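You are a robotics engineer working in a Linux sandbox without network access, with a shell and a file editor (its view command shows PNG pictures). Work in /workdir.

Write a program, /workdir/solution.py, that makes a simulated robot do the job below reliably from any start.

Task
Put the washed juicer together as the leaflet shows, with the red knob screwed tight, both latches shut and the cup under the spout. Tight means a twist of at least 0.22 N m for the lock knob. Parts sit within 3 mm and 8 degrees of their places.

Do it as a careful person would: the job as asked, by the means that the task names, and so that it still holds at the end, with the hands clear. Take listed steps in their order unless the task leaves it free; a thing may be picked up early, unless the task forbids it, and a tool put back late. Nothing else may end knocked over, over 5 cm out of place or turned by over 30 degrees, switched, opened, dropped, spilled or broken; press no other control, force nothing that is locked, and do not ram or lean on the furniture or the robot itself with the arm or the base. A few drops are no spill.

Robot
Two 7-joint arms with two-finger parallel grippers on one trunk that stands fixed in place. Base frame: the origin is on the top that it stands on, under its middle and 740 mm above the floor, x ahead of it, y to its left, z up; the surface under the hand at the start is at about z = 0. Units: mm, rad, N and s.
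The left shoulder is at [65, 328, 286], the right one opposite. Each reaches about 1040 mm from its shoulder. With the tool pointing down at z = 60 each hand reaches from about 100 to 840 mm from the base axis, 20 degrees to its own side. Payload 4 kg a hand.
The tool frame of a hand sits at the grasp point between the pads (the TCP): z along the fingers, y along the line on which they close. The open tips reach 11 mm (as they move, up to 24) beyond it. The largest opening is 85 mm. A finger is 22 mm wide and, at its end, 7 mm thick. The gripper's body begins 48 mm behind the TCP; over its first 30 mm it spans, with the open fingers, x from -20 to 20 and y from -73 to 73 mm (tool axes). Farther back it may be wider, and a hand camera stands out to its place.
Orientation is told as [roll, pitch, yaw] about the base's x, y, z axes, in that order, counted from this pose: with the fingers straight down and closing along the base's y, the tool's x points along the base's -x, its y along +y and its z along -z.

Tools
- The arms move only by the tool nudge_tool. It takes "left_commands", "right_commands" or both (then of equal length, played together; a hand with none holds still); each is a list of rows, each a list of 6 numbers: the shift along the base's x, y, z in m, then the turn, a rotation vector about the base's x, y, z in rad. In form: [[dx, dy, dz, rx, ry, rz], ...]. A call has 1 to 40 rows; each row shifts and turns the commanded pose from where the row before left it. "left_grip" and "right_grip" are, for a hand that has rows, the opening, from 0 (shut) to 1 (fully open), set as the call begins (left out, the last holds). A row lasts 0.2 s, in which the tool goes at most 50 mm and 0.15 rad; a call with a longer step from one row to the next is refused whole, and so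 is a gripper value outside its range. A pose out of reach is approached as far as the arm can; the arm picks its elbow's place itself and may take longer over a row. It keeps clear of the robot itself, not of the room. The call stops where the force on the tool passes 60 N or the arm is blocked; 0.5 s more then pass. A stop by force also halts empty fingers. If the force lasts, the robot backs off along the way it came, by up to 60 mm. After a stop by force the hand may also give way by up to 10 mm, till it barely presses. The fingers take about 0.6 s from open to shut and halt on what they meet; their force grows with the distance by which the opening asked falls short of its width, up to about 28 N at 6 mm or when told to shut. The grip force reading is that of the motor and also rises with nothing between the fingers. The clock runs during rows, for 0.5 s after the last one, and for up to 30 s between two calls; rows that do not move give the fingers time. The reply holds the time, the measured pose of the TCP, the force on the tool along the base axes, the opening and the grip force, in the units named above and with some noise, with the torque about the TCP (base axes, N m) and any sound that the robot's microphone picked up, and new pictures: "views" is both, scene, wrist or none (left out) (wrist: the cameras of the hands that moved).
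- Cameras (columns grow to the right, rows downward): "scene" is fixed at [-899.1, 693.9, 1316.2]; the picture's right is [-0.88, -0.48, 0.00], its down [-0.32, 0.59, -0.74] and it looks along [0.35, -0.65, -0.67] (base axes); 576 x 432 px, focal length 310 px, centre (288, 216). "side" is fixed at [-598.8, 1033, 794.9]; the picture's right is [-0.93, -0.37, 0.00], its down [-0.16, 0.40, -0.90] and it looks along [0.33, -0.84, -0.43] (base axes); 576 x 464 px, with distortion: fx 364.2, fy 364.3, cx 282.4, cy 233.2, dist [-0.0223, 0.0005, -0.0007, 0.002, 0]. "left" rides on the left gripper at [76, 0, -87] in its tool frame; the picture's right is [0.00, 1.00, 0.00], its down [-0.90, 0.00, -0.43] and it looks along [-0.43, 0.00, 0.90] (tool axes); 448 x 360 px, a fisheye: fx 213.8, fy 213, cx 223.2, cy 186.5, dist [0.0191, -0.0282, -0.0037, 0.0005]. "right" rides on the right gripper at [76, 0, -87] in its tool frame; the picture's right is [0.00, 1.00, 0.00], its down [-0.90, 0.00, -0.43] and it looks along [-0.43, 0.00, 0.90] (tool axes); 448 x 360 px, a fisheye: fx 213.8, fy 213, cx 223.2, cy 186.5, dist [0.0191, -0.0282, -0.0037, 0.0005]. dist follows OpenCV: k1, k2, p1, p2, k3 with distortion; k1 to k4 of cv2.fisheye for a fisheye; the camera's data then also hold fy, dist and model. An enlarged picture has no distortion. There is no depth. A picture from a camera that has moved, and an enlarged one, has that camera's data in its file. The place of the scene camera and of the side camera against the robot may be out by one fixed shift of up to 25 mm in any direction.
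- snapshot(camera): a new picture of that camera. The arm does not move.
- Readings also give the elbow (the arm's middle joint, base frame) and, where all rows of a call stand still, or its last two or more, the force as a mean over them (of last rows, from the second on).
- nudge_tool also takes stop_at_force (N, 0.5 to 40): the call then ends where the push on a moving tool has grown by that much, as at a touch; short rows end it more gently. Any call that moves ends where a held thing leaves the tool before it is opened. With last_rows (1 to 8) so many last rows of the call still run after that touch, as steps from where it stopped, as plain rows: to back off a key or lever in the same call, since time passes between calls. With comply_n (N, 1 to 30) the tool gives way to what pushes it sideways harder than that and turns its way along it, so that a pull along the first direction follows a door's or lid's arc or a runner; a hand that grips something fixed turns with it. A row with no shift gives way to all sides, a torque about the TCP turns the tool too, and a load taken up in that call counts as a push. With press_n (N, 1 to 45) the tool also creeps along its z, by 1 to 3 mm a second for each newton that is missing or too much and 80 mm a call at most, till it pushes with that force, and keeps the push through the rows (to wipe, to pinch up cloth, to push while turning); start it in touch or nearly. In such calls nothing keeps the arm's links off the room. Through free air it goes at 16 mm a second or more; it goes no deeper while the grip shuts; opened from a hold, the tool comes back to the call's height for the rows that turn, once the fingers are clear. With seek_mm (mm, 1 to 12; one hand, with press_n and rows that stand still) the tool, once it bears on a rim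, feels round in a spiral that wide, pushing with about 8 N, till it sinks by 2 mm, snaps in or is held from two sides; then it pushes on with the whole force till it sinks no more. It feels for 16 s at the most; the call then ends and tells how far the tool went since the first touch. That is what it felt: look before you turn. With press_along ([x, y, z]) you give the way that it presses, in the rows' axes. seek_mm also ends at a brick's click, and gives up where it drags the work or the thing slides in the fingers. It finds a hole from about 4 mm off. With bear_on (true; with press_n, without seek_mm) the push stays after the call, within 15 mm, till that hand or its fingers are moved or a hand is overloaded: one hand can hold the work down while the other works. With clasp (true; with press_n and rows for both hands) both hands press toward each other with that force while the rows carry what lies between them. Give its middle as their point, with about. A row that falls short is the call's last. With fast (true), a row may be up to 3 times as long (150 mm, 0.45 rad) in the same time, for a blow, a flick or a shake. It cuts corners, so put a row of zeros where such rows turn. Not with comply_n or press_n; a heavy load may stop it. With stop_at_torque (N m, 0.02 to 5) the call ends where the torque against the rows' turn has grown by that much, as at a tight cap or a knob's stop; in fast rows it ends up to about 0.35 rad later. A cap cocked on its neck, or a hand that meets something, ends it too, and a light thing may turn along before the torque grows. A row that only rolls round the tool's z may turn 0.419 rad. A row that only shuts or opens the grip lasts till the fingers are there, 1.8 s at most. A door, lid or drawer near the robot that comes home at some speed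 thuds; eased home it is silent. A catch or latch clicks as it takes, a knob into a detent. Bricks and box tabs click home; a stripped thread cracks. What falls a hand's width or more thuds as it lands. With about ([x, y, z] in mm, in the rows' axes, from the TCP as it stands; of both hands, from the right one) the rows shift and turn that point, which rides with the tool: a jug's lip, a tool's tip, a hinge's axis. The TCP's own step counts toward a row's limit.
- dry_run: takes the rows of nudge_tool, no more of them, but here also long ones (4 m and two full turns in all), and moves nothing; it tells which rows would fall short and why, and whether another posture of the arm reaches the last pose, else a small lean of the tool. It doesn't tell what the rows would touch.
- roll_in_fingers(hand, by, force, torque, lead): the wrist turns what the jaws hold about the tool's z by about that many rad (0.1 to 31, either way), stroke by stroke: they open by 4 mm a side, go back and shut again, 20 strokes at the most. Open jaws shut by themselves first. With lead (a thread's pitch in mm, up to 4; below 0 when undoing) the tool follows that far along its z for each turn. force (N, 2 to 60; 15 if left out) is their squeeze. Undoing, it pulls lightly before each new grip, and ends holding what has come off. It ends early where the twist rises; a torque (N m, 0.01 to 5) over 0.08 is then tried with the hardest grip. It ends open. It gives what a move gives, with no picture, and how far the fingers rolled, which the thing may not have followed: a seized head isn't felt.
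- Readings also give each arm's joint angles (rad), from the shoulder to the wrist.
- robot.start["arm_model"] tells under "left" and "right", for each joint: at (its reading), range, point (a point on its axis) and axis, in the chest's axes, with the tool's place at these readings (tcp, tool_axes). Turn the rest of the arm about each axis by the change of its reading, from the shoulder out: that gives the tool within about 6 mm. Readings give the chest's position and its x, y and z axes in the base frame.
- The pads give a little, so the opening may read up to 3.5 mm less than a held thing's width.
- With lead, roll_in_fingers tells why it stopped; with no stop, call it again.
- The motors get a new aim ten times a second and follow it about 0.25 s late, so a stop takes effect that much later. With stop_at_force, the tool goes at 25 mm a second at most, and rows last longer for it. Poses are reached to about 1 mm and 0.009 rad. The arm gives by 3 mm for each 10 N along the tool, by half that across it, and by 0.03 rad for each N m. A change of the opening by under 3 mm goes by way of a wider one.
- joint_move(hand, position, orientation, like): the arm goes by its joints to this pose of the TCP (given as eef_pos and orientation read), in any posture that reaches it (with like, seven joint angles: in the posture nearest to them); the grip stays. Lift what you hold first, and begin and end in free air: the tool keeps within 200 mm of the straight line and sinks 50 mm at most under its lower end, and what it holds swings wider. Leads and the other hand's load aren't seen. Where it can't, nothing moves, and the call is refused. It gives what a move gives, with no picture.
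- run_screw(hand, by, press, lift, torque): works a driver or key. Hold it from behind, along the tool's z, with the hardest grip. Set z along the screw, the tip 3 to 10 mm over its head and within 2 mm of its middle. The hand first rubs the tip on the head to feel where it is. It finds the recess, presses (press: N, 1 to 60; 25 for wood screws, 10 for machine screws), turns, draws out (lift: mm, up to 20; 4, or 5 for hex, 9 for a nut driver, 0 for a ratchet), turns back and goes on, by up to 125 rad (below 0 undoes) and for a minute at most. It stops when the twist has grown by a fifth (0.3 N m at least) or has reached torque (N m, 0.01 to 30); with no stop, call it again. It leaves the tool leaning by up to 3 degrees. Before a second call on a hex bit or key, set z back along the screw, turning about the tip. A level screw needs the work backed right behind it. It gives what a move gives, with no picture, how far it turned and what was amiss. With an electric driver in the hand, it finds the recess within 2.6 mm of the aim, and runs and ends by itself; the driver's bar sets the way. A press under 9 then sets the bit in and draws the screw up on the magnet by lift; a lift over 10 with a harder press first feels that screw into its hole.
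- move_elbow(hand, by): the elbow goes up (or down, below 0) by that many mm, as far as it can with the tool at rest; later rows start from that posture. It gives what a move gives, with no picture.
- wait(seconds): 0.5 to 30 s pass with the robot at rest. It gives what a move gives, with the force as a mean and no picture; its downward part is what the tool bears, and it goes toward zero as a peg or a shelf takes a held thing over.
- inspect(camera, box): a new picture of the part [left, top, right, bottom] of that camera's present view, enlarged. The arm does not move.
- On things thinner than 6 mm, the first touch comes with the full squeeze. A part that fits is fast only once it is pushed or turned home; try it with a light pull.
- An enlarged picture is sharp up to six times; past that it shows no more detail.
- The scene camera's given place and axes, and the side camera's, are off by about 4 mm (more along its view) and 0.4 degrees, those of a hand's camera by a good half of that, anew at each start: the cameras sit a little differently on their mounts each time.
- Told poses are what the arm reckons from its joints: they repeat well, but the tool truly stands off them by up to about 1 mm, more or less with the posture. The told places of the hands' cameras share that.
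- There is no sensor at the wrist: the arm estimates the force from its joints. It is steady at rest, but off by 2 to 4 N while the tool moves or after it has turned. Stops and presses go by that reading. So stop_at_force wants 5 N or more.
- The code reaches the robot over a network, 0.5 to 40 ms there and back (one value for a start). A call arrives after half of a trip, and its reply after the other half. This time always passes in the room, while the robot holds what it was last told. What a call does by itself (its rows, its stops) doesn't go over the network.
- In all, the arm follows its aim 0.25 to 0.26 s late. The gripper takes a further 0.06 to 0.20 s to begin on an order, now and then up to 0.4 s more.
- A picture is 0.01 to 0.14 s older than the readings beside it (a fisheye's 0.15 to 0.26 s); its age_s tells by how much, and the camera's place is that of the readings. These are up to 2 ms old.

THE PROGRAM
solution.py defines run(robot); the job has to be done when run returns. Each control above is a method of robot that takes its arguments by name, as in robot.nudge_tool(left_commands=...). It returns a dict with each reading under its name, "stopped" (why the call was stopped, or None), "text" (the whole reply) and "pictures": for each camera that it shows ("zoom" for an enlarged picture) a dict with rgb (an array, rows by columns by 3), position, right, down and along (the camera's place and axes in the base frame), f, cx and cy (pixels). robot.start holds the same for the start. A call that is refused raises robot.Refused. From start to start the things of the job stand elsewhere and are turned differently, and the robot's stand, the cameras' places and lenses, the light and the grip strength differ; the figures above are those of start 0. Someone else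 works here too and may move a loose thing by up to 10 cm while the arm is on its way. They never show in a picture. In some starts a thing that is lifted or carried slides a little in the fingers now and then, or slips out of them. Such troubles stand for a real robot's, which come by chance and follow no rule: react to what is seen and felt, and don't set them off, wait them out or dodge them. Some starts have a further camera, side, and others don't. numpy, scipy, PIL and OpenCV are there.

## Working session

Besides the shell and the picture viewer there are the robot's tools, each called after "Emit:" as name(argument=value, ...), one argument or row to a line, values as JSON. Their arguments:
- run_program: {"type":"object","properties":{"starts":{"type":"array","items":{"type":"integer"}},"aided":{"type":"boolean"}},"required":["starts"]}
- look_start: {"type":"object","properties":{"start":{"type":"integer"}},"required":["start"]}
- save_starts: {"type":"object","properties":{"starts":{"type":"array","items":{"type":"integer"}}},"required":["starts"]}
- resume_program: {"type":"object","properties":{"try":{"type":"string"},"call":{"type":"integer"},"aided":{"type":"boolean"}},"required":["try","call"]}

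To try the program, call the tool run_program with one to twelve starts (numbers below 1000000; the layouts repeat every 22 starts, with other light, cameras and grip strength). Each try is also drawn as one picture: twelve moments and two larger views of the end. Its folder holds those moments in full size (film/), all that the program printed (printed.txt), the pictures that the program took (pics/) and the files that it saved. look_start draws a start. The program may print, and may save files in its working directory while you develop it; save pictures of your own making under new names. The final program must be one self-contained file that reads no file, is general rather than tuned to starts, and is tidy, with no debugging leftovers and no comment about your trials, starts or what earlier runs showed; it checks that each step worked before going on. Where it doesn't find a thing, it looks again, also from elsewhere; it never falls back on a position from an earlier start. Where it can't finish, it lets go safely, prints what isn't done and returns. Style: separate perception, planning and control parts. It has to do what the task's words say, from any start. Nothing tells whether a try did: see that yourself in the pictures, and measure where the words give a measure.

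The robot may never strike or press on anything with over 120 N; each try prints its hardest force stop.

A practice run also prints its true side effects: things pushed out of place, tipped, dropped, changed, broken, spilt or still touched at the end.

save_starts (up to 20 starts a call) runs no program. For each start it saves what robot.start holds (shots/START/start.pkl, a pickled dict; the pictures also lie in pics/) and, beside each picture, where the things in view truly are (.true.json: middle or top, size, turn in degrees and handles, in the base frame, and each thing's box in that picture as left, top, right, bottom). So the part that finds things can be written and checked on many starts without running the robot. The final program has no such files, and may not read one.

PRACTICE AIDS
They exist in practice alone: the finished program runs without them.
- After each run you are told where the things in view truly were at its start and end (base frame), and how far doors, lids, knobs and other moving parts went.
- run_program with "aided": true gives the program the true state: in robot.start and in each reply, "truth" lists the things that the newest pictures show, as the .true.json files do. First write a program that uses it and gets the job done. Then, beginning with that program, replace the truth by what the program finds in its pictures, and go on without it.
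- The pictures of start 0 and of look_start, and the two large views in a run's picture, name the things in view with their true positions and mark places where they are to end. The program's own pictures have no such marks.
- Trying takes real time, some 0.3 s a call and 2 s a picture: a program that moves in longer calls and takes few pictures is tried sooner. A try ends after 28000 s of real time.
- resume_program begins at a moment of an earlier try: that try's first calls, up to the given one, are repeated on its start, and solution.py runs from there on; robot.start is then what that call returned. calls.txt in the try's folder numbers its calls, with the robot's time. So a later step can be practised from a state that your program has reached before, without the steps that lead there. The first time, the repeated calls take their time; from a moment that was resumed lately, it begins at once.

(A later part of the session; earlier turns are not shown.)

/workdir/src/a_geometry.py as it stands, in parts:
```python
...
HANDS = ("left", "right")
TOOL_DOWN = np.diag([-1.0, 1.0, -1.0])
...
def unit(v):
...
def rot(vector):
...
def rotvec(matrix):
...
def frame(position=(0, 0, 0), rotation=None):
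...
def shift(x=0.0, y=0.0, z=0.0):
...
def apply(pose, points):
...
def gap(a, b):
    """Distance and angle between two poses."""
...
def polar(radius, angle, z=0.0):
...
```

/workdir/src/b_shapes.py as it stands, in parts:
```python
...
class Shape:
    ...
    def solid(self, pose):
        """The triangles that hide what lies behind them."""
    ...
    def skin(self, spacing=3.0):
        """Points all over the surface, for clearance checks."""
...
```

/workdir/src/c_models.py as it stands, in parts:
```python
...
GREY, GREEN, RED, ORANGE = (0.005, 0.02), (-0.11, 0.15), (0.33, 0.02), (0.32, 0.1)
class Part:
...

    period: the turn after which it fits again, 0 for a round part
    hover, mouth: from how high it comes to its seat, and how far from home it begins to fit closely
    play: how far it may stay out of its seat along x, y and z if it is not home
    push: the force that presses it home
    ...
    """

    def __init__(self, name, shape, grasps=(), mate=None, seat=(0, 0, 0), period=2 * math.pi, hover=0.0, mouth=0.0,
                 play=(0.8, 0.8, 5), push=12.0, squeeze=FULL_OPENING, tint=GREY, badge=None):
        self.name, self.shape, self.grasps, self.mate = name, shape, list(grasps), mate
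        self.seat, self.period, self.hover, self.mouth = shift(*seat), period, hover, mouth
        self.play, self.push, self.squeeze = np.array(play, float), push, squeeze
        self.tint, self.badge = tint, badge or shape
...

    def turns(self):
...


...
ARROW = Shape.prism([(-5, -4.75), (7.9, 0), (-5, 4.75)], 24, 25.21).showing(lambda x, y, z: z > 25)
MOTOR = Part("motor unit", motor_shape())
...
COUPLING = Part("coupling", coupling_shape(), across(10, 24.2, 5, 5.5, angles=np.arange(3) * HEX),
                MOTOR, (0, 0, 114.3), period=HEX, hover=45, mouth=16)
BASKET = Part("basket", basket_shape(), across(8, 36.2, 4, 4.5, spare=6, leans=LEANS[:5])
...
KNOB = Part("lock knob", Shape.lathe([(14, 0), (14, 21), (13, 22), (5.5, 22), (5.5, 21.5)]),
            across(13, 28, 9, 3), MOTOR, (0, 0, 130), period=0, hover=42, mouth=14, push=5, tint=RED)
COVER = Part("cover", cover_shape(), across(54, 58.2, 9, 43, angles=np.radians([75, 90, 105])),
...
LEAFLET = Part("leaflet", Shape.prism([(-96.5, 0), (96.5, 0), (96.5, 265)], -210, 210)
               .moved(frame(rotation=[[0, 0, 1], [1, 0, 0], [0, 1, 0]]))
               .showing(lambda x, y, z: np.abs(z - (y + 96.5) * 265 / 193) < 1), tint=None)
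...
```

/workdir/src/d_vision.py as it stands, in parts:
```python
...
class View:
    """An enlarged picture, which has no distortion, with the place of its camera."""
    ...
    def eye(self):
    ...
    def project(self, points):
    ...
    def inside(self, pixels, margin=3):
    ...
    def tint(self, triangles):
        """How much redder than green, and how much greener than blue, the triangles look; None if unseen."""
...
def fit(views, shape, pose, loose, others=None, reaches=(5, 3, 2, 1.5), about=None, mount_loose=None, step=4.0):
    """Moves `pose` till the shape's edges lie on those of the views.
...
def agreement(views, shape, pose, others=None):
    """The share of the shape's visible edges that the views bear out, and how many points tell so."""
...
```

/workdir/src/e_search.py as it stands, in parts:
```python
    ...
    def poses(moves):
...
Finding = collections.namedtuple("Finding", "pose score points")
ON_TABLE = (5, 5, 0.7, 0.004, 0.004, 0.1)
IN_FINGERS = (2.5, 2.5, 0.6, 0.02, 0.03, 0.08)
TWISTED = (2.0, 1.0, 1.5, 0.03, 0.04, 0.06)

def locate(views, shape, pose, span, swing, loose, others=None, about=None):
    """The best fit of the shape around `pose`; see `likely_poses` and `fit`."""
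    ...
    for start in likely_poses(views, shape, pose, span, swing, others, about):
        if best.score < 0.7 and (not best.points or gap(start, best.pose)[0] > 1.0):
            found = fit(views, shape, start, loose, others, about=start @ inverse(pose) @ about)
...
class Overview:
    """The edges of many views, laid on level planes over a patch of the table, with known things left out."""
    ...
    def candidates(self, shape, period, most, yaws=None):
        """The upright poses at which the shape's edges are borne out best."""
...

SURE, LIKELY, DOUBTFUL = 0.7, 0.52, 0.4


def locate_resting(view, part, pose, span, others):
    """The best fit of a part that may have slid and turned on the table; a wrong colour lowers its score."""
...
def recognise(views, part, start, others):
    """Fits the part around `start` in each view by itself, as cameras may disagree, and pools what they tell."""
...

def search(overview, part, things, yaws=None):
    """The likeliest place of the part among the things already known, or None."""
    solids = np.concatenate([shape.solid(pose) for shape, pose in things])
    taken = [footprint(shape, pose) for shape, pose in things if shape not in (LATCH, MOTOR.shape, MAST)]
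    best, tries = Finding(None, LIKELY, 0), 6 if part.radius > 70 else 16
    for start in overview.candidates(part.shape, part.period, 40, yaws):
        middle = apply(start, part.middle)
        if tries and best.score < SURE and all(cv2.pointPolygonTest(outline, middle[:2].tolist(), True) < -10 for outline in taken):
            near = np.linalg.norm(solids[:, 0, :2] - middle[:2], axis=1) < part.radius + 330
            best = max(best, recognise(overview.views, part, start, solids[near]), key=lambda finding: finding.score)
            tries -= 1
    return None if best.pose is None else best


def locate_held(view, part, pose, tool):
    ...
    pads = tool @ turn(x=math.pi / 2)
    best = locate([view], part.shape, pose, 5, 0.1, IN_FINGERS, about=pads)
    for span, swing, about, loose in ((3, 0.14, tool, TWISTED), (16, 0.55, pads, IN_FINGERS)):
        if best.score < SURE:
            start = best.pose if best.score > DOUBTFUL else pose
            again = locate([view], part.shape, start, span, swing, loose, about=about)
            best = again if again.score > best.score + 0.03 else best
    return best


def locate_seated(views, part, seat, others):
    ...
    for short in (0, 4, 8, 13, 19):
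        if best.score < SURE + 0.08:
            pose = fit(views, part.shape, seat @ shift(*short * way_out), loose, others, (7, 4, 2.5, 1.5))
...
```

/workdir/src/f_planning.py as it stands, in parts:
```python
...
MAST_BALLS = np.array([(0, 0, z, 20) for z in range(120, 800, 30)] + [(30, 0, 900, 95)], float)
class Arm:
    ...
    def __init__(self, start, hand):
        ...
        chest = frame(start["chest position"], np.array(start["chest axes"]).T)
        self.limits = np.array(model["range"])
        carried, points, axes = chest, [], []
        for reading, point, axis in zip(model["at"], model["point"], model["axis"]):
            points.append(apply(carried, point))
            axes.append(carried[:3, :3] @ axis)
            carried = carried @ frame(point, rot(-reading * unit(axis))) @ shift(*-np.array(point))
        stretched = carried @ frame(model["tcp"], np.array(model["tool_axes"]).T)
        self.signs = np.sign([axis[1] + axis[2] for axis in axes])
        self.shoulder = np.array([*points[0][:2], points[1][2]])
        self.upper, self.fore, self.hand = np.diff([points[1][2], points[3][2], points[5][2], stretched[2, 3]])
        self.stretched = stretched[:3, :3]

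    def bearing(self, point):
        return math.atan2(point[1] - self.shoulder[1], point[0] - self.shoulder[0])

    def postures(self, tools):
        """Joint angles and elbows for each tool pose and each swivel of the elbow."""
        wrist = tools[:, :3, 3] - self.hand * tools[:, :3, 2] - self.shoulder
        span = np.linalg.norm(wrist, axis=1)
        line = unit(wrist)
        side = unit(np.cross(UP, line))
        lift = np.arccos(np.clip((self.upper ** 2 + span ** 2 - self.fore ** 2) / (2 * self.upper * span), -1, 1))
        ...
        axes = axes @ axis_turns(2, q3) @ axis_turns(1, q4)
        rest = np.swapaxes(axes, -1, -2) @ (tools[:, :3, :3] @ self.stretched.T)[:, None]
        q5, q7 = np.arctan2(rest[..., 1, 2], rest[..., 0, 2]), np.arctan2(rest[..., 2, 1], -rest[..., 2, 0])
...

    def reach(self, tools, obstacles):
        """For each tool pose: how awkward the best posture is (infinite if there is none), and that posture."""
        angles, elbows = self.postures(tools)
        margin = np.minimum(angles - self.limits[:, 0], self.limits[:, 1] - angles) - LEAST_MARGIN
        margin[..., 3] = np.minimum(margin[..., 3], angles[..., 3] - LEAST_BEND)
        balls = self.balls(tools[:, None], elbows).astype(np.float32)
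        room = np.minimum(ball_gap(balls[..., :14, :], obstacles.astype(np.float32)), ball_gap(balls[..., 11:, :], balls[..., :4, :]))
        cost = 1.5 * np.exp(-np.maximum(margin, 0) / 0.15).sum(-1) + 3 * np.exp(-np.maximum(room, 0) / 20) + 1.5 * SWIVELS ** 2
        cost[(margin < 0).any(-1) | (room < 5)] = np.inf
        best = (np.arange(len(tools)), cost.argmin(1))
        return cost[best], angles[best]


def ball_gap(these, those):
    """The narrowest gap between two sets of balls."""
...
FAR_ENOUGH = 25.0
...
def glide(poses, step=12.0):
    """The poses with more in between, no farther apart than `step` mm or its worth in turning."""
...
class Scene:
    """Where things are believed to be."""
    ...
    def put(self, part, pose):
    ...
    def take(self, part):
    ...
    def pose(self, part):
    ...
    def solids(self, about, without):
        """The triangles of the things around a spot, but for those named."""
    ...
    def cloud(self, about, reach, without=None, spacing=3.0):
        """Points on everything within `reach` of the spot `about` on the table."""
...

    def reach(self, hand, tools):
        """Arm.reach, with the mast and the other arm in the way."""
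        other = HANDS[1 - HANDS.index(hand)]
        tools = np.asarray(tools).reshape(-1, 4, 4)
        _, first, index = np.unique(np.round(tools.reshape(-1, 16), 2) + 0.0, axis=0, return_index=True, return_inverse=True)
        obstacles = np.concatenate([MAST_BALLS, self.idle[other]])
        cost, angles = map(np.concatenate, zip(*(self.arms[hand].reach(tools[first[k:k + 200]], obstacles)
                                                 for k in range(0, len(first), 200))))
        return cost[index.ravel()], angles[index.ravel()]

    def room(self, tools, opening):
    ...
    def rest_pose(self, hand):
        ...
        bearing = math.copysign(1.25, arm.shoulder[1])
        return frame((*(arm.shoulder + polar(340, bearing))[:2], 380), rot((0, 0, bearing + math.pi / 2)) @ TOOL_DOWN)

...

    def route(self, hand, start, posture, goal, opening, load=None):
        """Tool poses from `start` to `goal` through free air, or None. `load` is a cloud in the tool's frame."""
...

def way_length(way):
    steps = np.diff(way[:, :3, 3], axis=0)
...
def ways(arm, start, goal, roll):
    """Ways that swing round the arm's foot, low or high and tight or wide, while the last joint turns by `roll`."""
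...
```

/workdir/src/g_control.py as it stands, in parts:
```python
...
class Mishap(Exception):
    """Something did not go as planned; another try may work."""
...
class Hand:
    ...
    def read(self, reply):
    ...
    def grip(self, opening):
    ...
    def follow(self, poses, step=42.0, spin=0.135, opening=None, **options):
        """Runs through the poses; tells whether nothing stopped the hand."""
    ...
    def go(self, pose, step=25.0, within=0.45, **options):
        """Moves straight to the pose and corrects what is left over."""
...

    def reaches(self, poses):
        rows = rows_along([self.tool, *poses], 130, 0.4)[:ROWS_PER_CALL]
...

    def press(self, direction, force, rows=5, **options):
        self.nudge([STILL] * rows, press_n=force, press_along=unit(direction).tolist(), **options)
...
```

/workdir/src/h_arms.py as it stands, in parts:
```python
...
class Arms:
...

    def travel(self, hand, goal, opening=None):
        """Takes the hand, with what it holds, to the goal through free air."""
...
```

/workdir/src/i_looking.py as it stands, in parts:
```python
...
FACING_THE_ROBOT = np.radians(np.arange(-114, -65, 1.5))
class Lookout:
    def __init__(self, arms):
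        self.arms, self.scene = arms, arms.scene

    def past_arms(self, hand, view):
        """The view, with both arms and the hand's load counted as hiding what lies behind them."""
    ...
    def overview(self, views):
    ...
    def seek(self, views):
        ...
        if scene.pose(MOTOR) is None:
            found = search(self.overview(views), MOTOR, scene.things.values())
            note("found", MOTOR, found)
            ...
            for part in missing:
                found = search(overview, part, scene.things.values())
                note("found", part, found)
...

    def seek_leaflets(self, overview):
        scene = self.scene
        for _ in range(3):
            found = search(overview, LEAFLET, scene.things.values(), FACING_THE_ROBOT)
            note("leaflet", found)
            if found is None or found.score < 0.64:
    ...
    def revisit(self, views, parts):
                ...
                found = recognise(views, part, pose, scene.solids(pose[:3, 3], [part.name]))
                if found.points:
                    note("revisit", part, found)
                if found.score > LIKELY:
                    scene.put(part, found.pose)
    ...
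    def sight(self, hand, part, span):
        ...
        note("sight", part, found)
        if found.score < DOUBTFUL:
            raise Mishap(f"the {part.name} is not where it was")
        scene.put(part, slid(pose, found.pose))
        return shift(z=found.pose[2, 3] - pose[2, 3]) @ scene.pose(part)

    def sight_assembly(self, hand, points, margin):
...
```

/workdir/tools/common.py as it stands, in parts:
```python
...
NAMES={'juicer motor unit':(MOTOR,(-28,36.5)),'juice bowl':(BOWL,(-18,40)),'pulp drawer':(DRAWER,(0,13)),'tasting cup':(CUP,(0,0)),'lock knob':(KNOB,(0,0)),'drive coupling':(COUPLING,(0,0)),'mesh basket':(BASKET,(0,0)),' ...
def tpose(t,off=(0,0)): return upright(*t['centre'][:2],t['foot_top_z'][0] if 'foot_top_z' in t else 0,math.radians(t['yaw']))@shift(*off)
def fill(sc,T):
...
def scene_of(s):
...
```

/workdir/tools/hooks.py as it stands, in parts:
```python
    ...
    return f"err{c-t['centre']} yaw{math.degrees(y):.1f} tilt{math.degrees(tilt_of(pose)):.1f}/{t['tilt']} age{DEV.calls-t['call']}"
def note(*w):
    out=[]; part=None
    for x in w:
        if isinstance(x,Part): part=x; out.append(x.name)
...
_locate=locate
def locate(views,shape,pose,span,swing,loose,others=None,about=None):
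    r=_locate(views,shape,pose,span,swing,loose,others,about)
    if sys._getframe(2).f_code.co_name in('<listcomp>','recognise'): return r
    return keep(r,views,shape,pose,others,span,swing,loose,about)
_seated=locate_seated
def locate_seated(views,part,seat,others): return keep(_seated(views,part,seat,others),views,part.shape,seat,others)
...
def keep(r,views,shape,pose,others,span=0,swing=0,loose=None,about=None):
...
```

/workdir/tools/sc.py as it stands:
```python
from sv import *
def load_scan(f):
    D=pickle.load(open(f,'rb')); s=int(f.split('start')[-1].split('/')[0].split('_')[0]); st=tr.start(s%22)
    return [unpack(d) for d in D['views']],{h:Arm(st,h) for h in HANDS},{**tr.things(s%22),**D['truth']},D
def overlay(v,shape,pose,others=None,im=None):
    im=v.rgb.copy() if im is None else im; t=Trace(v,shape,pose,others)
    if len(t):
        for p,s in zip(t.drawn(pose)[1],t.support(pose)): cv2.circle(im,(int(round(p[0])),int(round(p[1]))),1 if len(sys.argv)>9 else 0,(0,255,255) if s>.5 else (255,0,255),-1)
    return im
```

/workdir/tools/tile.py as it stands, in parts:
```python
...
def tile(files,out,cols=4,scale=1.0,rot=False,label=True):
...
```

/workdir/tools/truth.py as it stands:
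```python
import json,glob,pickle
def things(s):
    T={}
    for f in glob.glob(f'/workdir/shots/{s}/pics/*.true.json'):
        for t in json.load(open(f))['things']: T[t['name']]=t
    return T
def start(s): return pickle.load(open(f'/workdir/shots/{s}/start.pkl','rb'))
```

View /workdir/view/a.png

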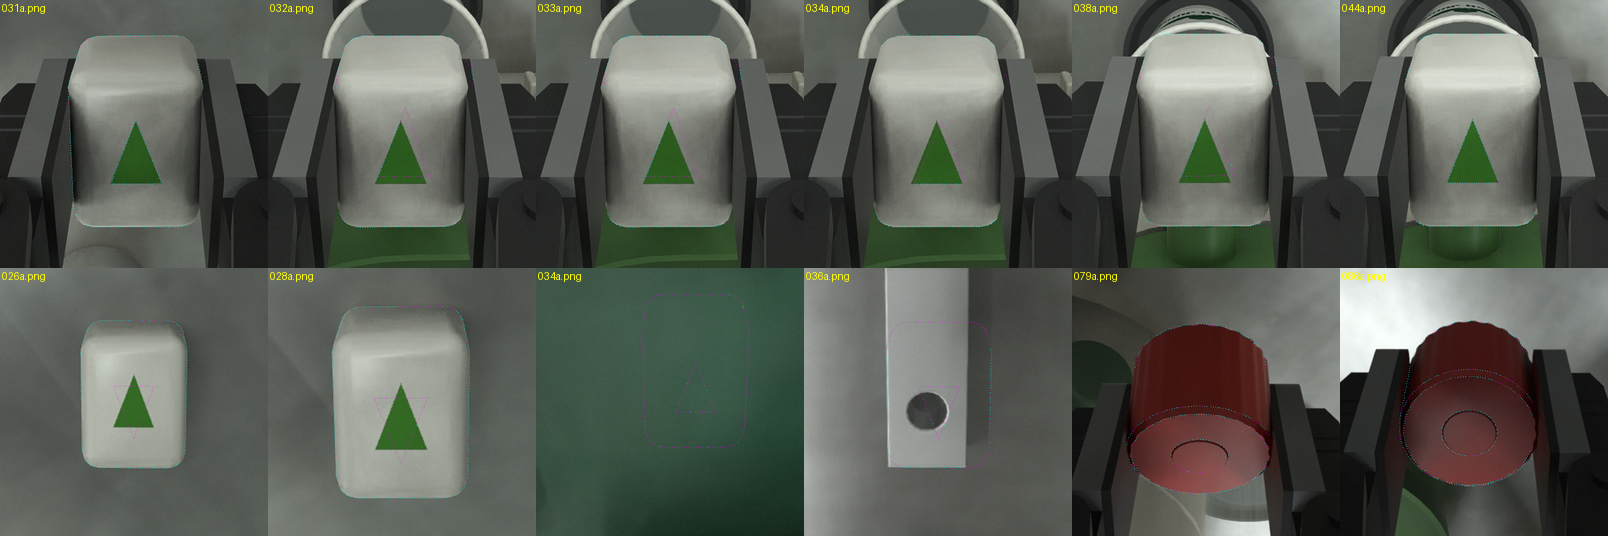

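```bash
cd /workdir && python3 - <<'EOF'
import re
def sub(f,a,b,n=1):
    s=open(f).read(); assert a in s,(f,a); open(f,'w').write(s.replace(a,b) if n==0 else s.replace(a,b,n))
open('tools/ed.py','w').write('''def sub(f,a,b):
    f='/workdir/src/'+[x for x in __import__('os').listdir('/workdir/src') if x.startswith(f+'_')][0] if len(f)==1 else f
    s=open(f).read(); assert s.count(a)==1,(f,s.count(a),a); open(f,'w').write(s.replace(a,b))
''')
EOF
cat > /tmp/e1.py <<'EOF'
import sys; sys.path.insert(0,'/workdir/tools')
from ed import sub
sub('c','''    tint, badge: its colour (see View.tint), and the piece that has it, if that is not the whole
''','''    tint, badge: its colour (see View.tint), and a mark on it as its shape and colour
''')
sub('c','''        self.tint, self.badge = tint, badge or shape
''','''        self.colours = [colour for colour in ((shape, tint), badge) if colour and colour[1]]
''')
sub('c','''tint=GREEN, badge=ARROW)''','''badge=(ARROW, GREEN))''')
sub('e','''    tint = None if part.tint is None else view.tint(part.badge.solid(found.pose))
    unlike = 0.0 if tint is None else 1 - math.exp(-(np.linalg.norm(tint - part.tint) / 0.17) ** 2)
    return found._replace(score=found.score * (1 - 0.45 * unlike))
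''','''    unlike = max([unlikeness(view.tint(shape.solid(found.pose)), tint) for shape, tint in part.colours] + [0])
    return found._replace(score=found.score * (1 - 0.5 * unlike))
''')
sub('e','''def locate_resting(''','''def unlikeness(seen, tint):
    """0 to 1: how far a colour is from the tint, which may show paler or deeper."""
    if seen is None:
        return 0.0
    off = np.linalg.norm(seen - np.outer(np.linspace(0.7, 2.7, 21), tint), axis=1).min()
    return 1 - math.exp(-(off / 0.11) ** 2)


def locate_resting(''')
sub('i','(part.tint is not None)','bool(part.colours)')
EOF
python3 /tmp/e1.py; cat > tools/s4.py <<'EOF'
from sc import *
import e_search
# per-part true/false margins on saved scans, with all other things known from the truth
TN={p.name:(n,o) for n,(p,o) in NAMES.items()}
LOG=[]; _r=e_search.recognise
def rec(*a):
    f=_r(*a); LOG.append(f); return f
e_search.recognise=rec; e_search.SURE=2
parts=eval(sys.argv[1]); files=sum((sorted(glob.glob('/workdir/runs/'+g)) for g in sys.argv[2:]),[])
for f in files:
    V,arms,T,D=load_scan(f); out=[]
    for p in parts:
        sc=Scene(arms); fill(sc,T); sc.take(p); LOG.clear()
        O=None; O=Overview(V,(-120,-1150),(780,950),np.concatenate([sh.solid(q) for sh,q in sc.things.values()]))
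        B=search(O,p,sc.things.values()); n,off=TN[p.name]; tp=tpose(T[n],off); F=LOG
        d=[np.linalg.norm(x.pose[:2,3]-tp[:2,3]) for x in F]; good=[x.score for x,e in zip(F,d) if e<12]; bad=sorted([x for x,e in zip(F,d) if e>=12],key=lambda x:-x.score)
        tints=[np.round(v.tint(sh.solid(x.pose)),2) for x in [_r(V,p,tp,None)] for v in V if v.inside(v.project(tp[:3,3]),20) for sh,t in p.colours if v.tint(sh.solid(x.pose)) is not None][:4]
        out.append(f"{p.name.split()[-1][:4]} {max(good+[0])*100:.0f}/{bad[0].score*100:.0f}@{bad[0].pose[:2,3].round()} r{np.argmin(d)} {' '.join(map(str,tints)) if len(parts)==1 else ''}")
    print(f[14:],'|'.join(out),flush=True)
EOF
export OMP_NUM_THREADS=1 OPENBLAS_NUM_THREADS=1; (python3 tools/s4.py "[TIP]" "013*/survey.pkl" > /tmp/o1 &  python3 tools/s4.py "[TIP]" "014*/scan004[67].pkl" 014_start0/scan0220.pkl 014_start0/scan0280.pkl > /tmp/o2; wait); cat /tmp/o1 /tmp/o2
```

```text
013_start33/survey.pkl tip 65/39@[394. 509.] r0 [0.01 0.03] [-0.02  0.05] [0.02 0.03] [-0.01  0.05]
013_start34/survey.pkl tip 89/67@[349. 795.] r0 [0.01 0.03] [-0.17  0.24] [0.02 0.03] [-0.16  0.25]
013_start35/survey.pkl tip 64/44@[392. 604.] r0 [0.   0.01] [-0.09  0.12] [0.   0.01] [-0.13  0.17]
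013_start36/survey.pkl tip 77/41@[297. 371.] r0 [0.   0.02] [-0.19  0.25] [0.   0.03] [-0.18  0.25]
013_start37/survey.pkl tip 76/60@[342. 241.] r0 [0.01 0.03] [-0.08  0.12] [0.01 0.02] [-0.09  0.14]
013_start38/survey.pkl tip 77/42@[297. 174.] r0 [0.01 0.02] [-0.06  0.12] [0.02 0.02] [-0.08  0.12]
013_start39/survey.pkl tip 79/49@[ 71. -36.] r0 [-0.    0.01] [-0.08  0.1 ] [0.01 0.02] [-0.03  0.07]
013_start40/survey.pkl tip 71/41@[145. 667.] r0 [0.01 0.02] [-0.02  0.04] [0.01 0.02] [-0.08  0.12]
013_start41/survey.pkl tip 71/41@[393. 402.] r0 [-0.01 -0.01] [-0.1   0.08] [0.   0.01] [-0.06  0.08]
013_start42/survey.pkl tip 67/59@[298. 209.] r0 [-0.01  0.01] [-0.16  0.17]
013_start43/survey.pkl tip 78/51@[205. 682.] r0 [0.   0.02] [-0.16  0.21] [-0.    0.02] [-0.16  0.21]
014_start0/scan0047.pkl tip 68/75@[348. 794.] r0 [-0.    0.02] [-0.02  0.03] [0.   0.02] [-0.12  0.16]
014_start14/scan0047.pkl tip 77/37@[302. 371.] r0 [0.01 0.  ] [-0.18  0.24] [0.01 0.01] [-0.16  0.21]
014_start19/scan0046.pkl tip 69/49@[392. 402.] r0 [-0.    0.03] [-0.09  0.12] [-0.01  0.03] [-0.12  0.16]
014_start21/scan0046.pkl tip 81/63@[193. 685.] r0 [0.02 0.03] [-0.15  0.23] [0.02 0.03] [-0.14  0.24]
014_start0/scan0220.pkl tip 66/41@[298. 370.] r0 [-0.    0.02] [-0.02  0.02] [-0.    0.02] [-0.09  0.13]
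014_start0/scan0280.pkl tip 69/40@[298. 370.] r0 [-0.    0.02] [-0.02  0.03] [-0.    0.02] [-0.13  0.16]
```

```bash
cd /workdir && cat > /tmp/t2.py <<'EOF'
import sys; sys.path.insert(0,'/workdir/tools')
from common import *
from scipy.optimize import least_squares
st=tr.start(0); m=st['arm_model']['right']; chest=frame(st['chest position'],np.array(st['chest axes']).T)
def fk(q):
    c=chest
    for a,r,p,x in zip(q,m['at'],m['point'],m['axis']): c=c@frame(p,rot((a-r)*unit(x)))@shift(*-np.array(p))
    return c@frame(m['tcp'],np.array(m['tool_axes']).T)
def ik(T,like):
    def r(q):
        P=fk(q); return np.r_[(P[:3,3]-T[:3,3]),300*rotvec(P[:3,:3]@T[:3,:3].T),0.1*(q-like)]
    return least_squares(r,like).x
sc=scene_of(0)
for q in ([-0.99,0.96,-1.33,1.83,0.94,1.39,-0.42],[-2.02,0.34,-1.01,2.21,0.42,1.13,0.02],[-1.22,-0.74,-1.91,2.26,-0.54,0.93,1.28],[-2.33,0.14,-2.62,1.67,0.07,1.58,-1.87],[0.77,-0.6,1.26,1.58,0.58,1.74,-2.28],[0.36,0.97,-0.8,1.29,0.7,1.17,0.36],[3.01,-1.29,1.72,1.16,1.09,1.86,-0.5]):
    q=np.array(q); T=fk(q); c,t=sc.reach('right',T); t=t[0]; out=[]
    for step in(0.35,0.5,0.7):
        cur=q; dev=0;n=0
        while np.abs(t-cur).max()>0.05 and n<12:
            like=cur+(t-cur)*min(1,step/np.abs(t-cur).max()); nx=ik(T,like)
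            dev=max(dev,gap(fk((cur+nx)/2),T)[0]); cur=nx;n+=1
        out.append(f'{n}x{dev:.0f}mm')
    print(q,np.round(t,2),out)
EOF
python3 /tmp/t2.py; tail -5 runs/014_start0/printed.txt; grep -c truly runs/014_start0/*.txt; ls runs/014_start0/film | head -20
```

```text
[-0.99  0.96 -1.33  1.83  0.94  1.39 -0.42] [-0.25  0.5  -0.    1.86  0.11  0.94  0.4 ] ['4x5mm', '3x10mm', '2x20mm']
[-2.02  0.34 -1.01  2.21  0.42  1.13  0.02] [-1.2   0.18  0.    2.23  0.18  1.04  0.37] ['3x2mm', '2x3mm', '2x6mm']
[-1.22 -0.74 -1.91  2.26 -0.54  0.93  1.28] [1.15 0.42 0.   2.28 0.21 0.77 0.27] ['12x0mm', '12x0mm', '12x0mm']
[-2.33  0.14 -2.62  1.67  0.07  1.58 -1.87] [ 0.27 -0.13 -0.    1.68 -0.    1.58 -1.85] ['12x1mm', '12x2mm', '12x4mm']
[ 0.77 -0.6   1.26  1.58  0.58  1.74 -2.28] [-1.25  0.06 -0.    1.55  0.    1.53 -1.57] ['12x0mm', '9x22mm', '4x35mm']
[ 0.36  0.97 -0.8   1.29  0.7   1.17  0.36] [0.74 0.82 0.   1.31 0.   1.02 0.82] ['3x5mm', '2x11mm', '2x21mm']
[ 3.01 -1.29  1.72  1.16  1.09  1.86 -0.5 ] [ 0.38  0.9  -0.    1.13  0.05  1.46  0.13] ['12x0mm', '12x0mm', '12x0mm']
Trying again: the lock knob does not go in.
Trying again: the lock knob does not go in.
Trying again: the lock knob does not go in.
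Giving up, too many tries failed. Not done: fit the lock knob; fit the cover; shut the latch by the spout; shut the latch opposite the spout; fit the feed dish; fit the pusher.
clock 1096 real 2243 cpu 157 mem 289
runs/014_start0/calls.txt:0
runs/014_start0/log.txt:0
runs/014_start0/printed.txt:0
00_0s.png
01_39s.png
02_100s.png
03_129s.png
04_181s.png
05_259s.png
06_368s.png
07_505s.png
08_700s.png
09_827s.png
10_972s.png
11_1096s.png
```

```bash
cd /workdir && cat > /tmp/e2.py <<'EOF'
import sys; sys.path.insert(0,'/workdir/tools')
from ed import sub
# ---- arm: forward kinematics and per-swivel costs
sub('f','''        self.limits = np.array(model["range"])
        carried, points, axes = chest, [], []
        for reading, point, axis in zip(model["at"], model["point"], model["axis"]):
            points.append(apply(carried, point))
            axes.append(carried[:3, :3] @ axis)
            carried = carried @ frame(point, rot(-reading * unit(axis))) @ shift(*-np.array(point))
        stretched = carried @ frame(model["tcp"], np.array(model["tool_axes"]).T)
        self.signs = np.sign([axis[1] + axis[2] for axis in axes])
        self.shoulder = np.array([*points[0][:2], points[1][2]])
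        self.upper, self.fore, self.hand = np.diff([points[1][2], points[3][2], points[5][2], stretched[2, 3]])
        self.stretched = stretched[:3, :3]

''','''        self.limits = np.array(model["range"])
        carried, self.joints = chest, []
        for reading, point, axis in zip(model["at"], model["point"], model["axis"]):
            self.joints.append((apply(carried, point), unit(carried[:3, :3] @ axis)))
            carried = carried @ frame(point, rot(-reading * unit(axis))) @ shift(*-np.array(point))
        self.stretched = carried @ frame(model["tcp"], np.array(model["tool_axes"]).T)
        self.signs = np.sign([axis[1] + axis[2] for _, axis in self.joints])
        heights = [point[2] for point, _ in self.joints[1::2]] + [self.stretched[2, 3]]
        self.shoulder = np.array([*self.joints[0][0][:2], heights[0]])
        self.upper, self.fore, self.hand = np.diff(heights)

    def forward(self, postures):
        """The tool's pose and the elbow for each row of joint angles."""
        carried = [np.eye(4)]
        for angles, (point, axis) in zip(postures.T, self.joints):
            hinge = np.tile(np.eye(4), (len(angles), 1, 1))
            hinge[:, :3, :3] = rot(np.outer(angles, axis))
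            carried.append(carried[-1] @ shift(*point) @ hinge @ shift(*-point))
        return carried[-1] @ self.stretched, (carried[3] @ shift(*self.joints[3][0]))[:, :3, 3]

''')
sub('f','(tools[:, :3, :3] @ self.stretched.T)','(tools[:, :3, :3] @ self.stretched[:3, :3].T)')
sub('f','''    def reach(self, tools, obstacles):
        """For each tool pose: how awkward the best posture is (infinite if there is none), and that posture."""
        angles, elbows = self.postures(tools)
''','''    def room(self, tools, elbows, obstacles):
        """The arm's gap to the obstacles, or that of its hand to its upper arm."""
        balls = self.balls(tools, elbows).astype(np.float32)
        return np.minimum(ball_gap(balls[..., :14, :], obstacles.astype(np.float32)), ball_gap(balls[..., 11:, :], balls[..., :4, :]))

    def options(self, tools, obstacles):
        """For each tool pose and each swivel: how awkward the posture is (infinite if out of reach), and that posture."""
        angles, elbows = self.postures(tools)
''')
sub('f','''        balls = self.balls(tools[:, None], elbows).astype(np.float32)
        room = np.minimum(ball_gap(balls[..., :14, :], obstacles.astype(np.float32)), ball_gap(balls[..., 11:, :], balls[..., :4, :]))
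        cost = 1.5''','''        room = self.room(tools[:, None], elbows, obstacles)
        cost = 1.5''')
sub('f','''        best = (np.arange(len(tools)), cost.argmin(1))
        return cost[best], angles[best]
''','''        return cost, angles
''')
sub('f','''    def reach(self, hand, tools):
        """Arm.reach, with the mast and the other arm in the way."""
        other = HANDS[1 - HANDS.index(hand)]
        tools = np.asarray(tools).reshape(-1, 4, 4)
        _, first, index = np.unique(np.round(tools.reshape(-1, 16), 2) + 0.0, axis=0, return_index=True, return_inverse=True)
        obstacles = np.concatenate([MAST_BALLS, self.idle[other]])
        cost, angles = map(np.concatenate, zip(*(self.arms[hand].reach(tools[first[k:k + 200]], obstacles)
                                                 for k in range(0, len(first), 200))))
        return cost[index.ravel()], angles[index.ravel()]
''','''    def obstacles(self, hand):
        """The mast and the other arm, as balls."""
        return np.concatenate([MAST_BALLS, self.idle[HANDS[1 - HANDS.index(hand)]]])

    def reach(self, hand, tools):
        """For each tool pose: how awkward the best posture is (infinite if there is none), and that posture."""
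        tools = np.asarray(tools).reshape(-1, 4, 4)
        _, first, index = np.unique(np.round(tools.reshape(-1, 16), 2) + 0.0, axis=0, return_index=True, return_inverse=True)
        cost, angles = map(np.concatenate, zip(*(self.arms[hand].options(tools[first[k:k + 200]], self.obstacles(hand))
                                                 for k in range(0, len(first), 200))))
        best = (index.ravel(), cost.argmin(1)[index.ravel()])
        return cost[best], angles[best]

    def posture_before(self, hand, tools):
        """The posture at the first tool pose that best serves the others too, or None."""
        cost, angles = self.arms[hand].options(np.array(tools), self.obstacles(hand))
        total = cost[0] + np.minimum(cost[1:], 30).sum(0)
        return angles[0, total.argmin()] if np.isfinite(total.min()) else None
''')
s=open('/workdir/src/f_planning.py').read()
a=s.index('    def route(self'); b=s.index('def way_length')
s=s[:a].rstrip()+'''


class Transit:
    """A move through free air from the tool pose `start` to `goal`. `load` is a cloud in the tool's frame."""

    def __init__(self, scene, hand, start, goal, opening, load=None):
        self.scene, self.hand, self.arm = scene, hand, scene.arms[hand]
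        self.ends, self.opening, self.load = np.array([start, goal]), opening, load
        self.cloud = scene.cloud(self.ends[:, :3, 3].mean(0), gap(start, goal)[0] / 2 + 450, spacing=8.0)
        self.tree = cKDTree(self.cloud)
        self.at_ends = self.clearance(self.ends)

    def clearance(self, tools):
        free = self.scene.clearance(tools, self.opening, self.cloud)
        if self.load is not None:
            points = np.array([apply(tool, self.load) for tool in tools])
            near = self.tree.query(points, distance_upper_bound=FAR_ENOUGH)[0].min(1)
            free = np.minimum(free, np.minimum(near, points[..., 2].min(1)))
        return free

    def is_free(self, tools):
        """Whether the hand keeps well clear of everything, or near the ends as clear as it is there."""
        from_ends = np.linalg.norm(tools[:, None, :3, 3] - self.ends[:, :3, 3], axis=-1)
        needed = np.minimum((self.at_ends + 0.15 * from_ends).min(1), 22) - 2
        return all((self.clearance(tools[k::5]) > needed[k::5]).all() for k in range(min(5, len(tools))))

    def way(self, posture, last_posture):
        """The shortest free way as tool poses and the postures for them, or None."""
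        for tools in sorted(ways(self.arm, *self.ends, last_posture[6] - posture[6]), key=way_length):
            cost, postures = self.scene.reach(self.hand, tools[1:])
            cost[-1], postures[-1] = 0, last_posture
            usable = np.flatnonzero(np.isfinite(cost))
            if (len(usable) == len(cost) - usable[0] and usable[0] <= 3
                    and np.abs(np.diff(postures[usable, 6])).max(initial=0) < 2 and self.is_free(glide(tools, 22))):
                return list(zip(tools[1:][usable], postures[usable]))
        return None

    def runs_straight(self, start, end):
        """Whether the joints may run evenly between two pairs of tool pose and posture."""
        shares = np.linspace(0, 1, 5 + int(np.abs(end[1] - start[1]).max() / 0.06))[:, None]
        tools, elbows = self.arm.forward(start[1] + shares * (end[1] - start[1]))
        places, chord = tools[:, :3, 3], start[0][:3, 3] + shares * (end[0][:3, 3] - start[0][:3, 3])
        places += (1 - shares) * (chord[0] - places[0]) + shares * (chord[-1] - places[-1])
        room = self.arm.room(tools, elbows, self.scene.obstacles(self.hand))
        return (np.linalg.norm(places - chord, axis=1).max() < 130 and places[:, 2].min() > chord[:, 2].min() - 25
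                and room.min() > min(room[0], room[-1], 25) - 4 and self.is_free(tools))


'''+s[b:]
open('/workdir/src/f_planning.py','w').write(s)
sub('f','polar(340, bearing))[:2], 380)','polar(380, bearing))[:2], 380)')

# ---- arms
s=open('/workdir/src/h_arms.py').read()
s=s[:s.index('    def travel(')]+'''    def travel(self, hand, goal, opening=None, onward=()):
        """Takes the hand, with what it holds, through free air to the goal, from where it is to go `onward`."""
        last_posture = self.scene.posture_before(hand.name, [goal, *onward])
        if last_posture is None:
            raise Mishap(f"the {hand.name} hand cannot reach its goal")
        load = None if hand.load is None else apply(hand.load.pose, hand.load.part.shape.skin(8.0))
        transit = Transit(self.scene, hand.name, hand.tool, goal, max(opening or 0, hand.width), load)
        way = transit.way(hand.posture, last_posture)
        if way is None:
            self.swing_over(hand, goal, last_posture)
        while way:
            way = way[self.advance(hand, transit, way):]
        if opening is not None and abs(opening - hand.width) > 1.5:
            hand.grip(opening)
        hand.go(goal, within=2.0)

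    def advance(self, hand, transit, way):
        """Goes along the way as far as the joints can run straight, else a little by rows; tells by how many poses."""
        for count in range(len(way), 0, -1):
            if transit.runs_straight((hand.tool, hand.posture), way[count - 1]) and hand.swing(*way[count - 1]):
                return count
        note("by rows")
        if not hand.follow([tool for tool, _ in way[:3]], 32, 0.11):
            raise Mishap(f"the {hand.name} hand was stopped: {hand.stopped}")
        return 3

    def swing_over(self, hand, goal, posture):
        """Goes high above everything, where no lower way is found."""
        note("NO WAY; swinging")
        start, end = (shift(z=max(0, 360 - pose[2, 3])) @ pose for pose in (hand.tool, goal))
        hand.follow([start], 30)
        above = self.scene.posture_before(hand.name, [end, goal])
        if not hand.swing(end, posture if above is None else above):
            raise Mishap(f"the {hand.name} hand finds no way")
        hand.follow([goal], 30)
'''
open('/workdir/src/h_arms.py','w').write(s)
s=open('/workdir/src/g_control.py').read()
a=s.index('    def reaches('); b=s.index('    def press(')
s=s[:a]+'''    def swing(self, pose, posture):
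        """Moves by the joints; tells whether the robot found a way."""
        orientation = Rotation.from_matrix(pose[:3, :3] @ TOOL_DOWN).as_euler("xyz")
        try:
            self.read(self.robot.joint_move(hand=self.name, position=pose[:3, 3].tolist(),
                                            orientation=orientation.tolist(), like=posture.tolist()))
        except self.robot.Refused:
            return False
        if self.stopped:
            raise Mishap(f"the {self.name} hand was stopped: {self.stopped}")
        return True

'''+s[b:]
open('/workdir/src/g_control.py','w').write(s)

# ---- search with priors
sub('e','''def search(overview, part, things, yaws=None):
    """The likeliest place of the part among the things already known, or None."""
    solids''','''def search(overview, part, things, plausible, yaws=None):
    """The likeliest place of the part among the things already known, or None; `plausible` rates places from 0 to 1."""
    solids''')
sub('e','''    best, tries = Finding(None, LIKELY, 0), 6 if part.radius > 70 else 16
    for start in overview.candidates(part.shape, part.period, 40, yaws):
        middle = apply(start, part.middle)
        if tries and best.score < SURE and all(cv2.pointPolygonTest(outline, middle[:2].tolist(), True) < -10 for outline in taken):
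            near = np.linalg.norm(solids[:, 0, :2] - middle[:2], axis=1) < part.radius + 330
            best = max(best, recognise(overview.views, part, start, solids[near]), key=lambda finding: finding.score)
            tries -= 1
    return None if best.pose is None else best
''','''    best, tries = Finding(None, LIKELY - 0.03, 0), 6 if part.radius > 70 else 16
    for start in overview.candidates(part.shape, part.period, 60, yaws):
        middle = apply(start, part.middle)
        vacant = all(cv2.pointPolygonTest(outline, middle[:2].tolist(), True) < -10 for outline in taken)
        if tries and vacant and best.score < min(SURE, plausible(start)):
            near = np.linalg.norm(solids[:, 0, :2] - middle[:2], axis=1) < part.radius + 330
            found = recognise(overview.views, part, start, solids[near])
            found = found._replace(score=found.score * plausible(start))
            best = found if found.score > best.score + 0.03 else best
            tries -= 1
    return None if best.pose is None else best
''')
sub('e','''    best = locate([view], part.shape, pose, 5, 0.1, IN_FINGERS, about=pads)
    for span, swing, about, loose in ((3, 0.14, tool, TWISTED), (16, 0.55, pads, IN_FINGERS)):
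        if best.score < SURE:
            start = best.pose if best.score > DOUBTFUL else pose
            again = locate([view], part.shape, start, span, swing, loose, about=about)
            best = again if again.score > best.score + 0.03 else best
    return best
''','''    unmoved = fit([view], part.shape, pose, IN_FINGERS, reaches=(12, 8, 5, 3, 2, 1.5), about=pads)
    best = Finding(unmoved, *agreement([view], part.shape, unmoved))
    for span, swing, about, loose in ((5, 0.1, pads, IN_FINGERS), (3, 0.14, tool, TWISTED), (16, 0.55, pads, IN_FINGERS)):
        if best.score < CERTAIN:
            start = best.pose if best.score > DOUBTFUL and about is tool else pose
            again = locate([view], part.shape, start, span, swing, loose, about=about, enough=CERTAIN)
            best = again if again.score > best.score + 0.03 else best
    return best
''')
sub('e','''def locate(views, shape, pose, span, swing, loose, others=None, about=None):''','''def locate(views, shape, pose, span, swing, loose, others=None, about=None, enough=SURE):''')
sub('e','if best.score < 0.7 and','if best.score < enough and')
sub('e','''SURE, LIKELY, DOUBTFUL = 0.7, 0.52, 0.4


''','')
sub('e','''ON_TABLE = (5''','''CERTAIN, SURE, LIKELY, DOUBTFUL = 0.85, 0.7, 0.52, 0.4
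ON_TABLE = (5''')
sub('e','best.score < SURE + 0.08','best.score < CERTAIN')
sub('i','''        self.arms, self.scene = arms, arms.scene
''','''        self.arms, self.scene = arms, arms.scene
        self.mistaken = collections.defaultdict(list)
''')
sub('i','''search(self.overview(views), MOTOR, scene.things.values())''','''search(self.overview(views), MOTOR, scene.things.values(), lambda pose: 1.0)''')
sub('i','''search(overview, part, scene.things.values())''','''search(overview, part, scene.things.values(), functools.partial(self.plausible, part))''')
sub('i','''    def seek_leaflets(self, overview):
        scene = self.scene
        for _ in range(3):
            found = search(overview, LEAFLET, scene.things.values(), FACING_THE_ROBOT)
''','''    def plausible(self, part, pose):
        """A part is less likely far from the motor unit, and where a close look did not bear it out."""
        remote = np.clip((gap(pose, self.scene.pose(MOTOR))[0] - 620) / 200, 0, 1)
        return (1 - 0.2 * remote) * 0.85 ** sum(gap(pose, other)[0] < 20 for other in self.mistaken[part])

    def seek_leaflets(self, overview):
        """Finds the leaflets that stand behind the work, to keep clear of them."""
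        scene = self.scene
        for _ in range(3):
            found = search(overview, LEAFLET, scene.things.values(),
                           lambda pose: float(pose[0, 3] > scene.pose(MOTOR)[0, 3] + 140), FACING_THE_ROBOT)
''')
sub('i','''        if found.score < DOUBTFUL:
            raise Mishap(f"the {part.name} is not where it was")
        scene.put(part, slid''','''        if found.score < DOUBTFUL:
            self.mistaken[part].append(pose)
            scene.take(part)
            raise Mishap(f"the {part.name} is not where it was")
        scene.put(part, slid''')
sub('i','''                if found.points:
                    note("revisit", part, found)
''','''                note("revisit", part, found)
''')
sub('tools/hooks.py','''def note(*w):
''','''def note(*w):
    if w[0]=='revisit' and not w[2].points: return
''')
sub('tools/hooks.py','''def locate(views,shape,pose,span,swing,loose,others=None,about=None):
    r=_locate(views,shape,pose,span,swing,loose,others,about)
    if sys._getframe(2).f_code.co_name in('<listcomp>','recognise'): return r
    return keep(r,views,shape,pose,others,span,swing,loose,about)
''','''def locate(views,shape,pose,span,swing,loose,others=None,about=None,enough=SURE):
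    r=_locate(views,shape,pose,span,swing,loose,others,about,enough)
    if sys._getframe(2).f_code.co_name in('<listcomp>','recognise') or sys._getframe(1).f_code.co_name=='locate_held': return r
    return keep(r,views,shape,pose,others,span,swing,loose,about)
_held=locate_held
def locate_held(view,part,pose,tool): return keep(_held(view,part,pose,tool),[view],part.shape,pose,None,about=tool)
''')
# ---- models
sub('c','''    play: how far''','''    thread: how far it goes in by screwing
    play: how far''')
sub('c','''mouth=0.0,
                 play''','''mouth=0.0,
                 thread=0.0, play''')
sub('c','''        self.seat, self.period, self.hover, self.mouth = shift(*seat), period, hover, mouth
''','''        self.seat, self.period, self.hover, self.mouth, self.thread = shift(*seat), period, hover, mouth, thread
''')
sub('c','hover=42, mouth=14, push=5','hover=42, mouth=7, thread=7.5, push=5')
sub('c','(0, 0, 114.3), period','(0, 0, 114), period')
EOF
python3 /tmp/e2.py && grep -n "rolled\|roll_in" runs/011_start14/log.txt | cut -c1-600
```

```text
375:      . 252 t403.0 roll_in_fingers {'hand': 'left', 'by': 31, 'force': 15, 'torque': 0.3, 'lead': 1.25} p[ 415.5 -188.7  161.2] F[ 1.   4.3 -2.6] T[0.06 0.81 0.27] w42.0 q[ 0.68  0.99 -0.78  0.94  0.63  1.4   2.8 ] {'fingers rolled': 16.406, 'strokes': 6}
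376:[252 t403 c48] rolled clock: 403.0 left_eef_pos: [415.5, -188.7, 161.2] left_orientation: [-0.014, -0.007, -0.951] left_contact_force: [1.0, 4.3, -2.6] left_mean force: [0.88, 4.8, -2.34] left_ft_torque: [0.06, 0.81, 0.27] left_width: 42.0 left_grip_force: 0.1 left_joint angles: [0.677, 0.995, -0.782, 0.944, 0.632, 1.395, 2.8] left_elbow: [338.1, 115.9, 517.9] right_eef_pos: [167.3, -652.6, 380.8] right_orientation: [0.0, -0.007, 0.328] right_contact_force: [-0.2, 1.5, 0.1] right_mean force: [0.06, 1.54, 0.1] right_ft_torque: [-0.38, 0.34, 0.24] right_width: 72.0 right_grip_force: 0.0 righ
377:      . 253 t474.8 roll_in_fingers {'hand': 'left', 'by': 31, 'force': 15, 'torque': 0.3, 'lead': 1.25} p[ 415.  -188.2  157.7] F[ 3.4  5.5 -3.8] T[-0.37  1.07  0.42] w42.0 q[ 0.68  1.   -0.76  0.94  0.61  1.39  2.81] {'fingers rolled': 15.708, 'strokes': 6}
378:[253 t475 c48] rolled clock: 474.8 left_eef_pos: [415.0, -188.2, 157.7] left_orientation: [-0.016, -0.001, -0.955] left_contact_force: [3.4, 5.5, -3.8] left_mean force: [3.14, 5.41, -3.4] left_ft_torque: [-0.37, 1.07, 0.42] left_width: 42.0 left_grip_force: 0.0 left_joint angles: [0.682, 0.997, -0.763, 0.944, 0.614, 1.391, 2.813] left_elbow: [337.2, 113.9, 518.0] right_eef_pos: [167.3, -652.6, 380.8] right_orientation: [0.0, -0.007, 0.328] right_contact_force: [-0.3, 1.5, 0.0] right_mean force: [-0.36, 1.45, -0.05] right_ft_torque: [-0.37, 0.29, 0.17] right_width: 72.0 right_grip_force: 0.
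379:      . 254 t514.1 roll_in_fingers {'hand': 'left', 'by': 31, 'force': 15, 'torque': 0.3, 'lead': 1.25} p[ 415.2 -188.8  157.2] F[ 0.2  2.5 -1. ] T[0.04 0.61 0.25] w42.4 q[ 0.76  0.95 -0.52  0.94  0.41  1.35  1.7 ] {'stopped': 'the twist at the wrist rose to the torque asked for', 'fingers rolled': 5.603, 'strokes': 4}
380:[254 t514 c48] rolled clock: 514.1 left_eef_pos: [415.2, -188.8, 157.2] left_orientation: [0.0, 0.017, 0.267] left_contact_force: [0.2, 2.5, -1.0] left_mean force: [0.13, 3.3, -0.86] left_ft_torque: [0.04, 0.61, 0.25] left_width: 42.4 left_grip_force: 0.1 left_joint angles: [0.764, 0.948, -0.515, 0.935, 0.405, 1.349, 1.695] left_elbow: [310.2, 99.1, 534.0] right_eef_pos: [167.3, -652.6, 380.8] right_orientation: [0.0, -0.007, 0.328] right_contact_force: [0.8, 1.1, -0.5] right_mean force: [0.8, 1.09, -0.46] right_ft_torque: [-0.33, 0.45, 0.14] right_width: 72.0 right_grip_force: 0.1 right_j
```

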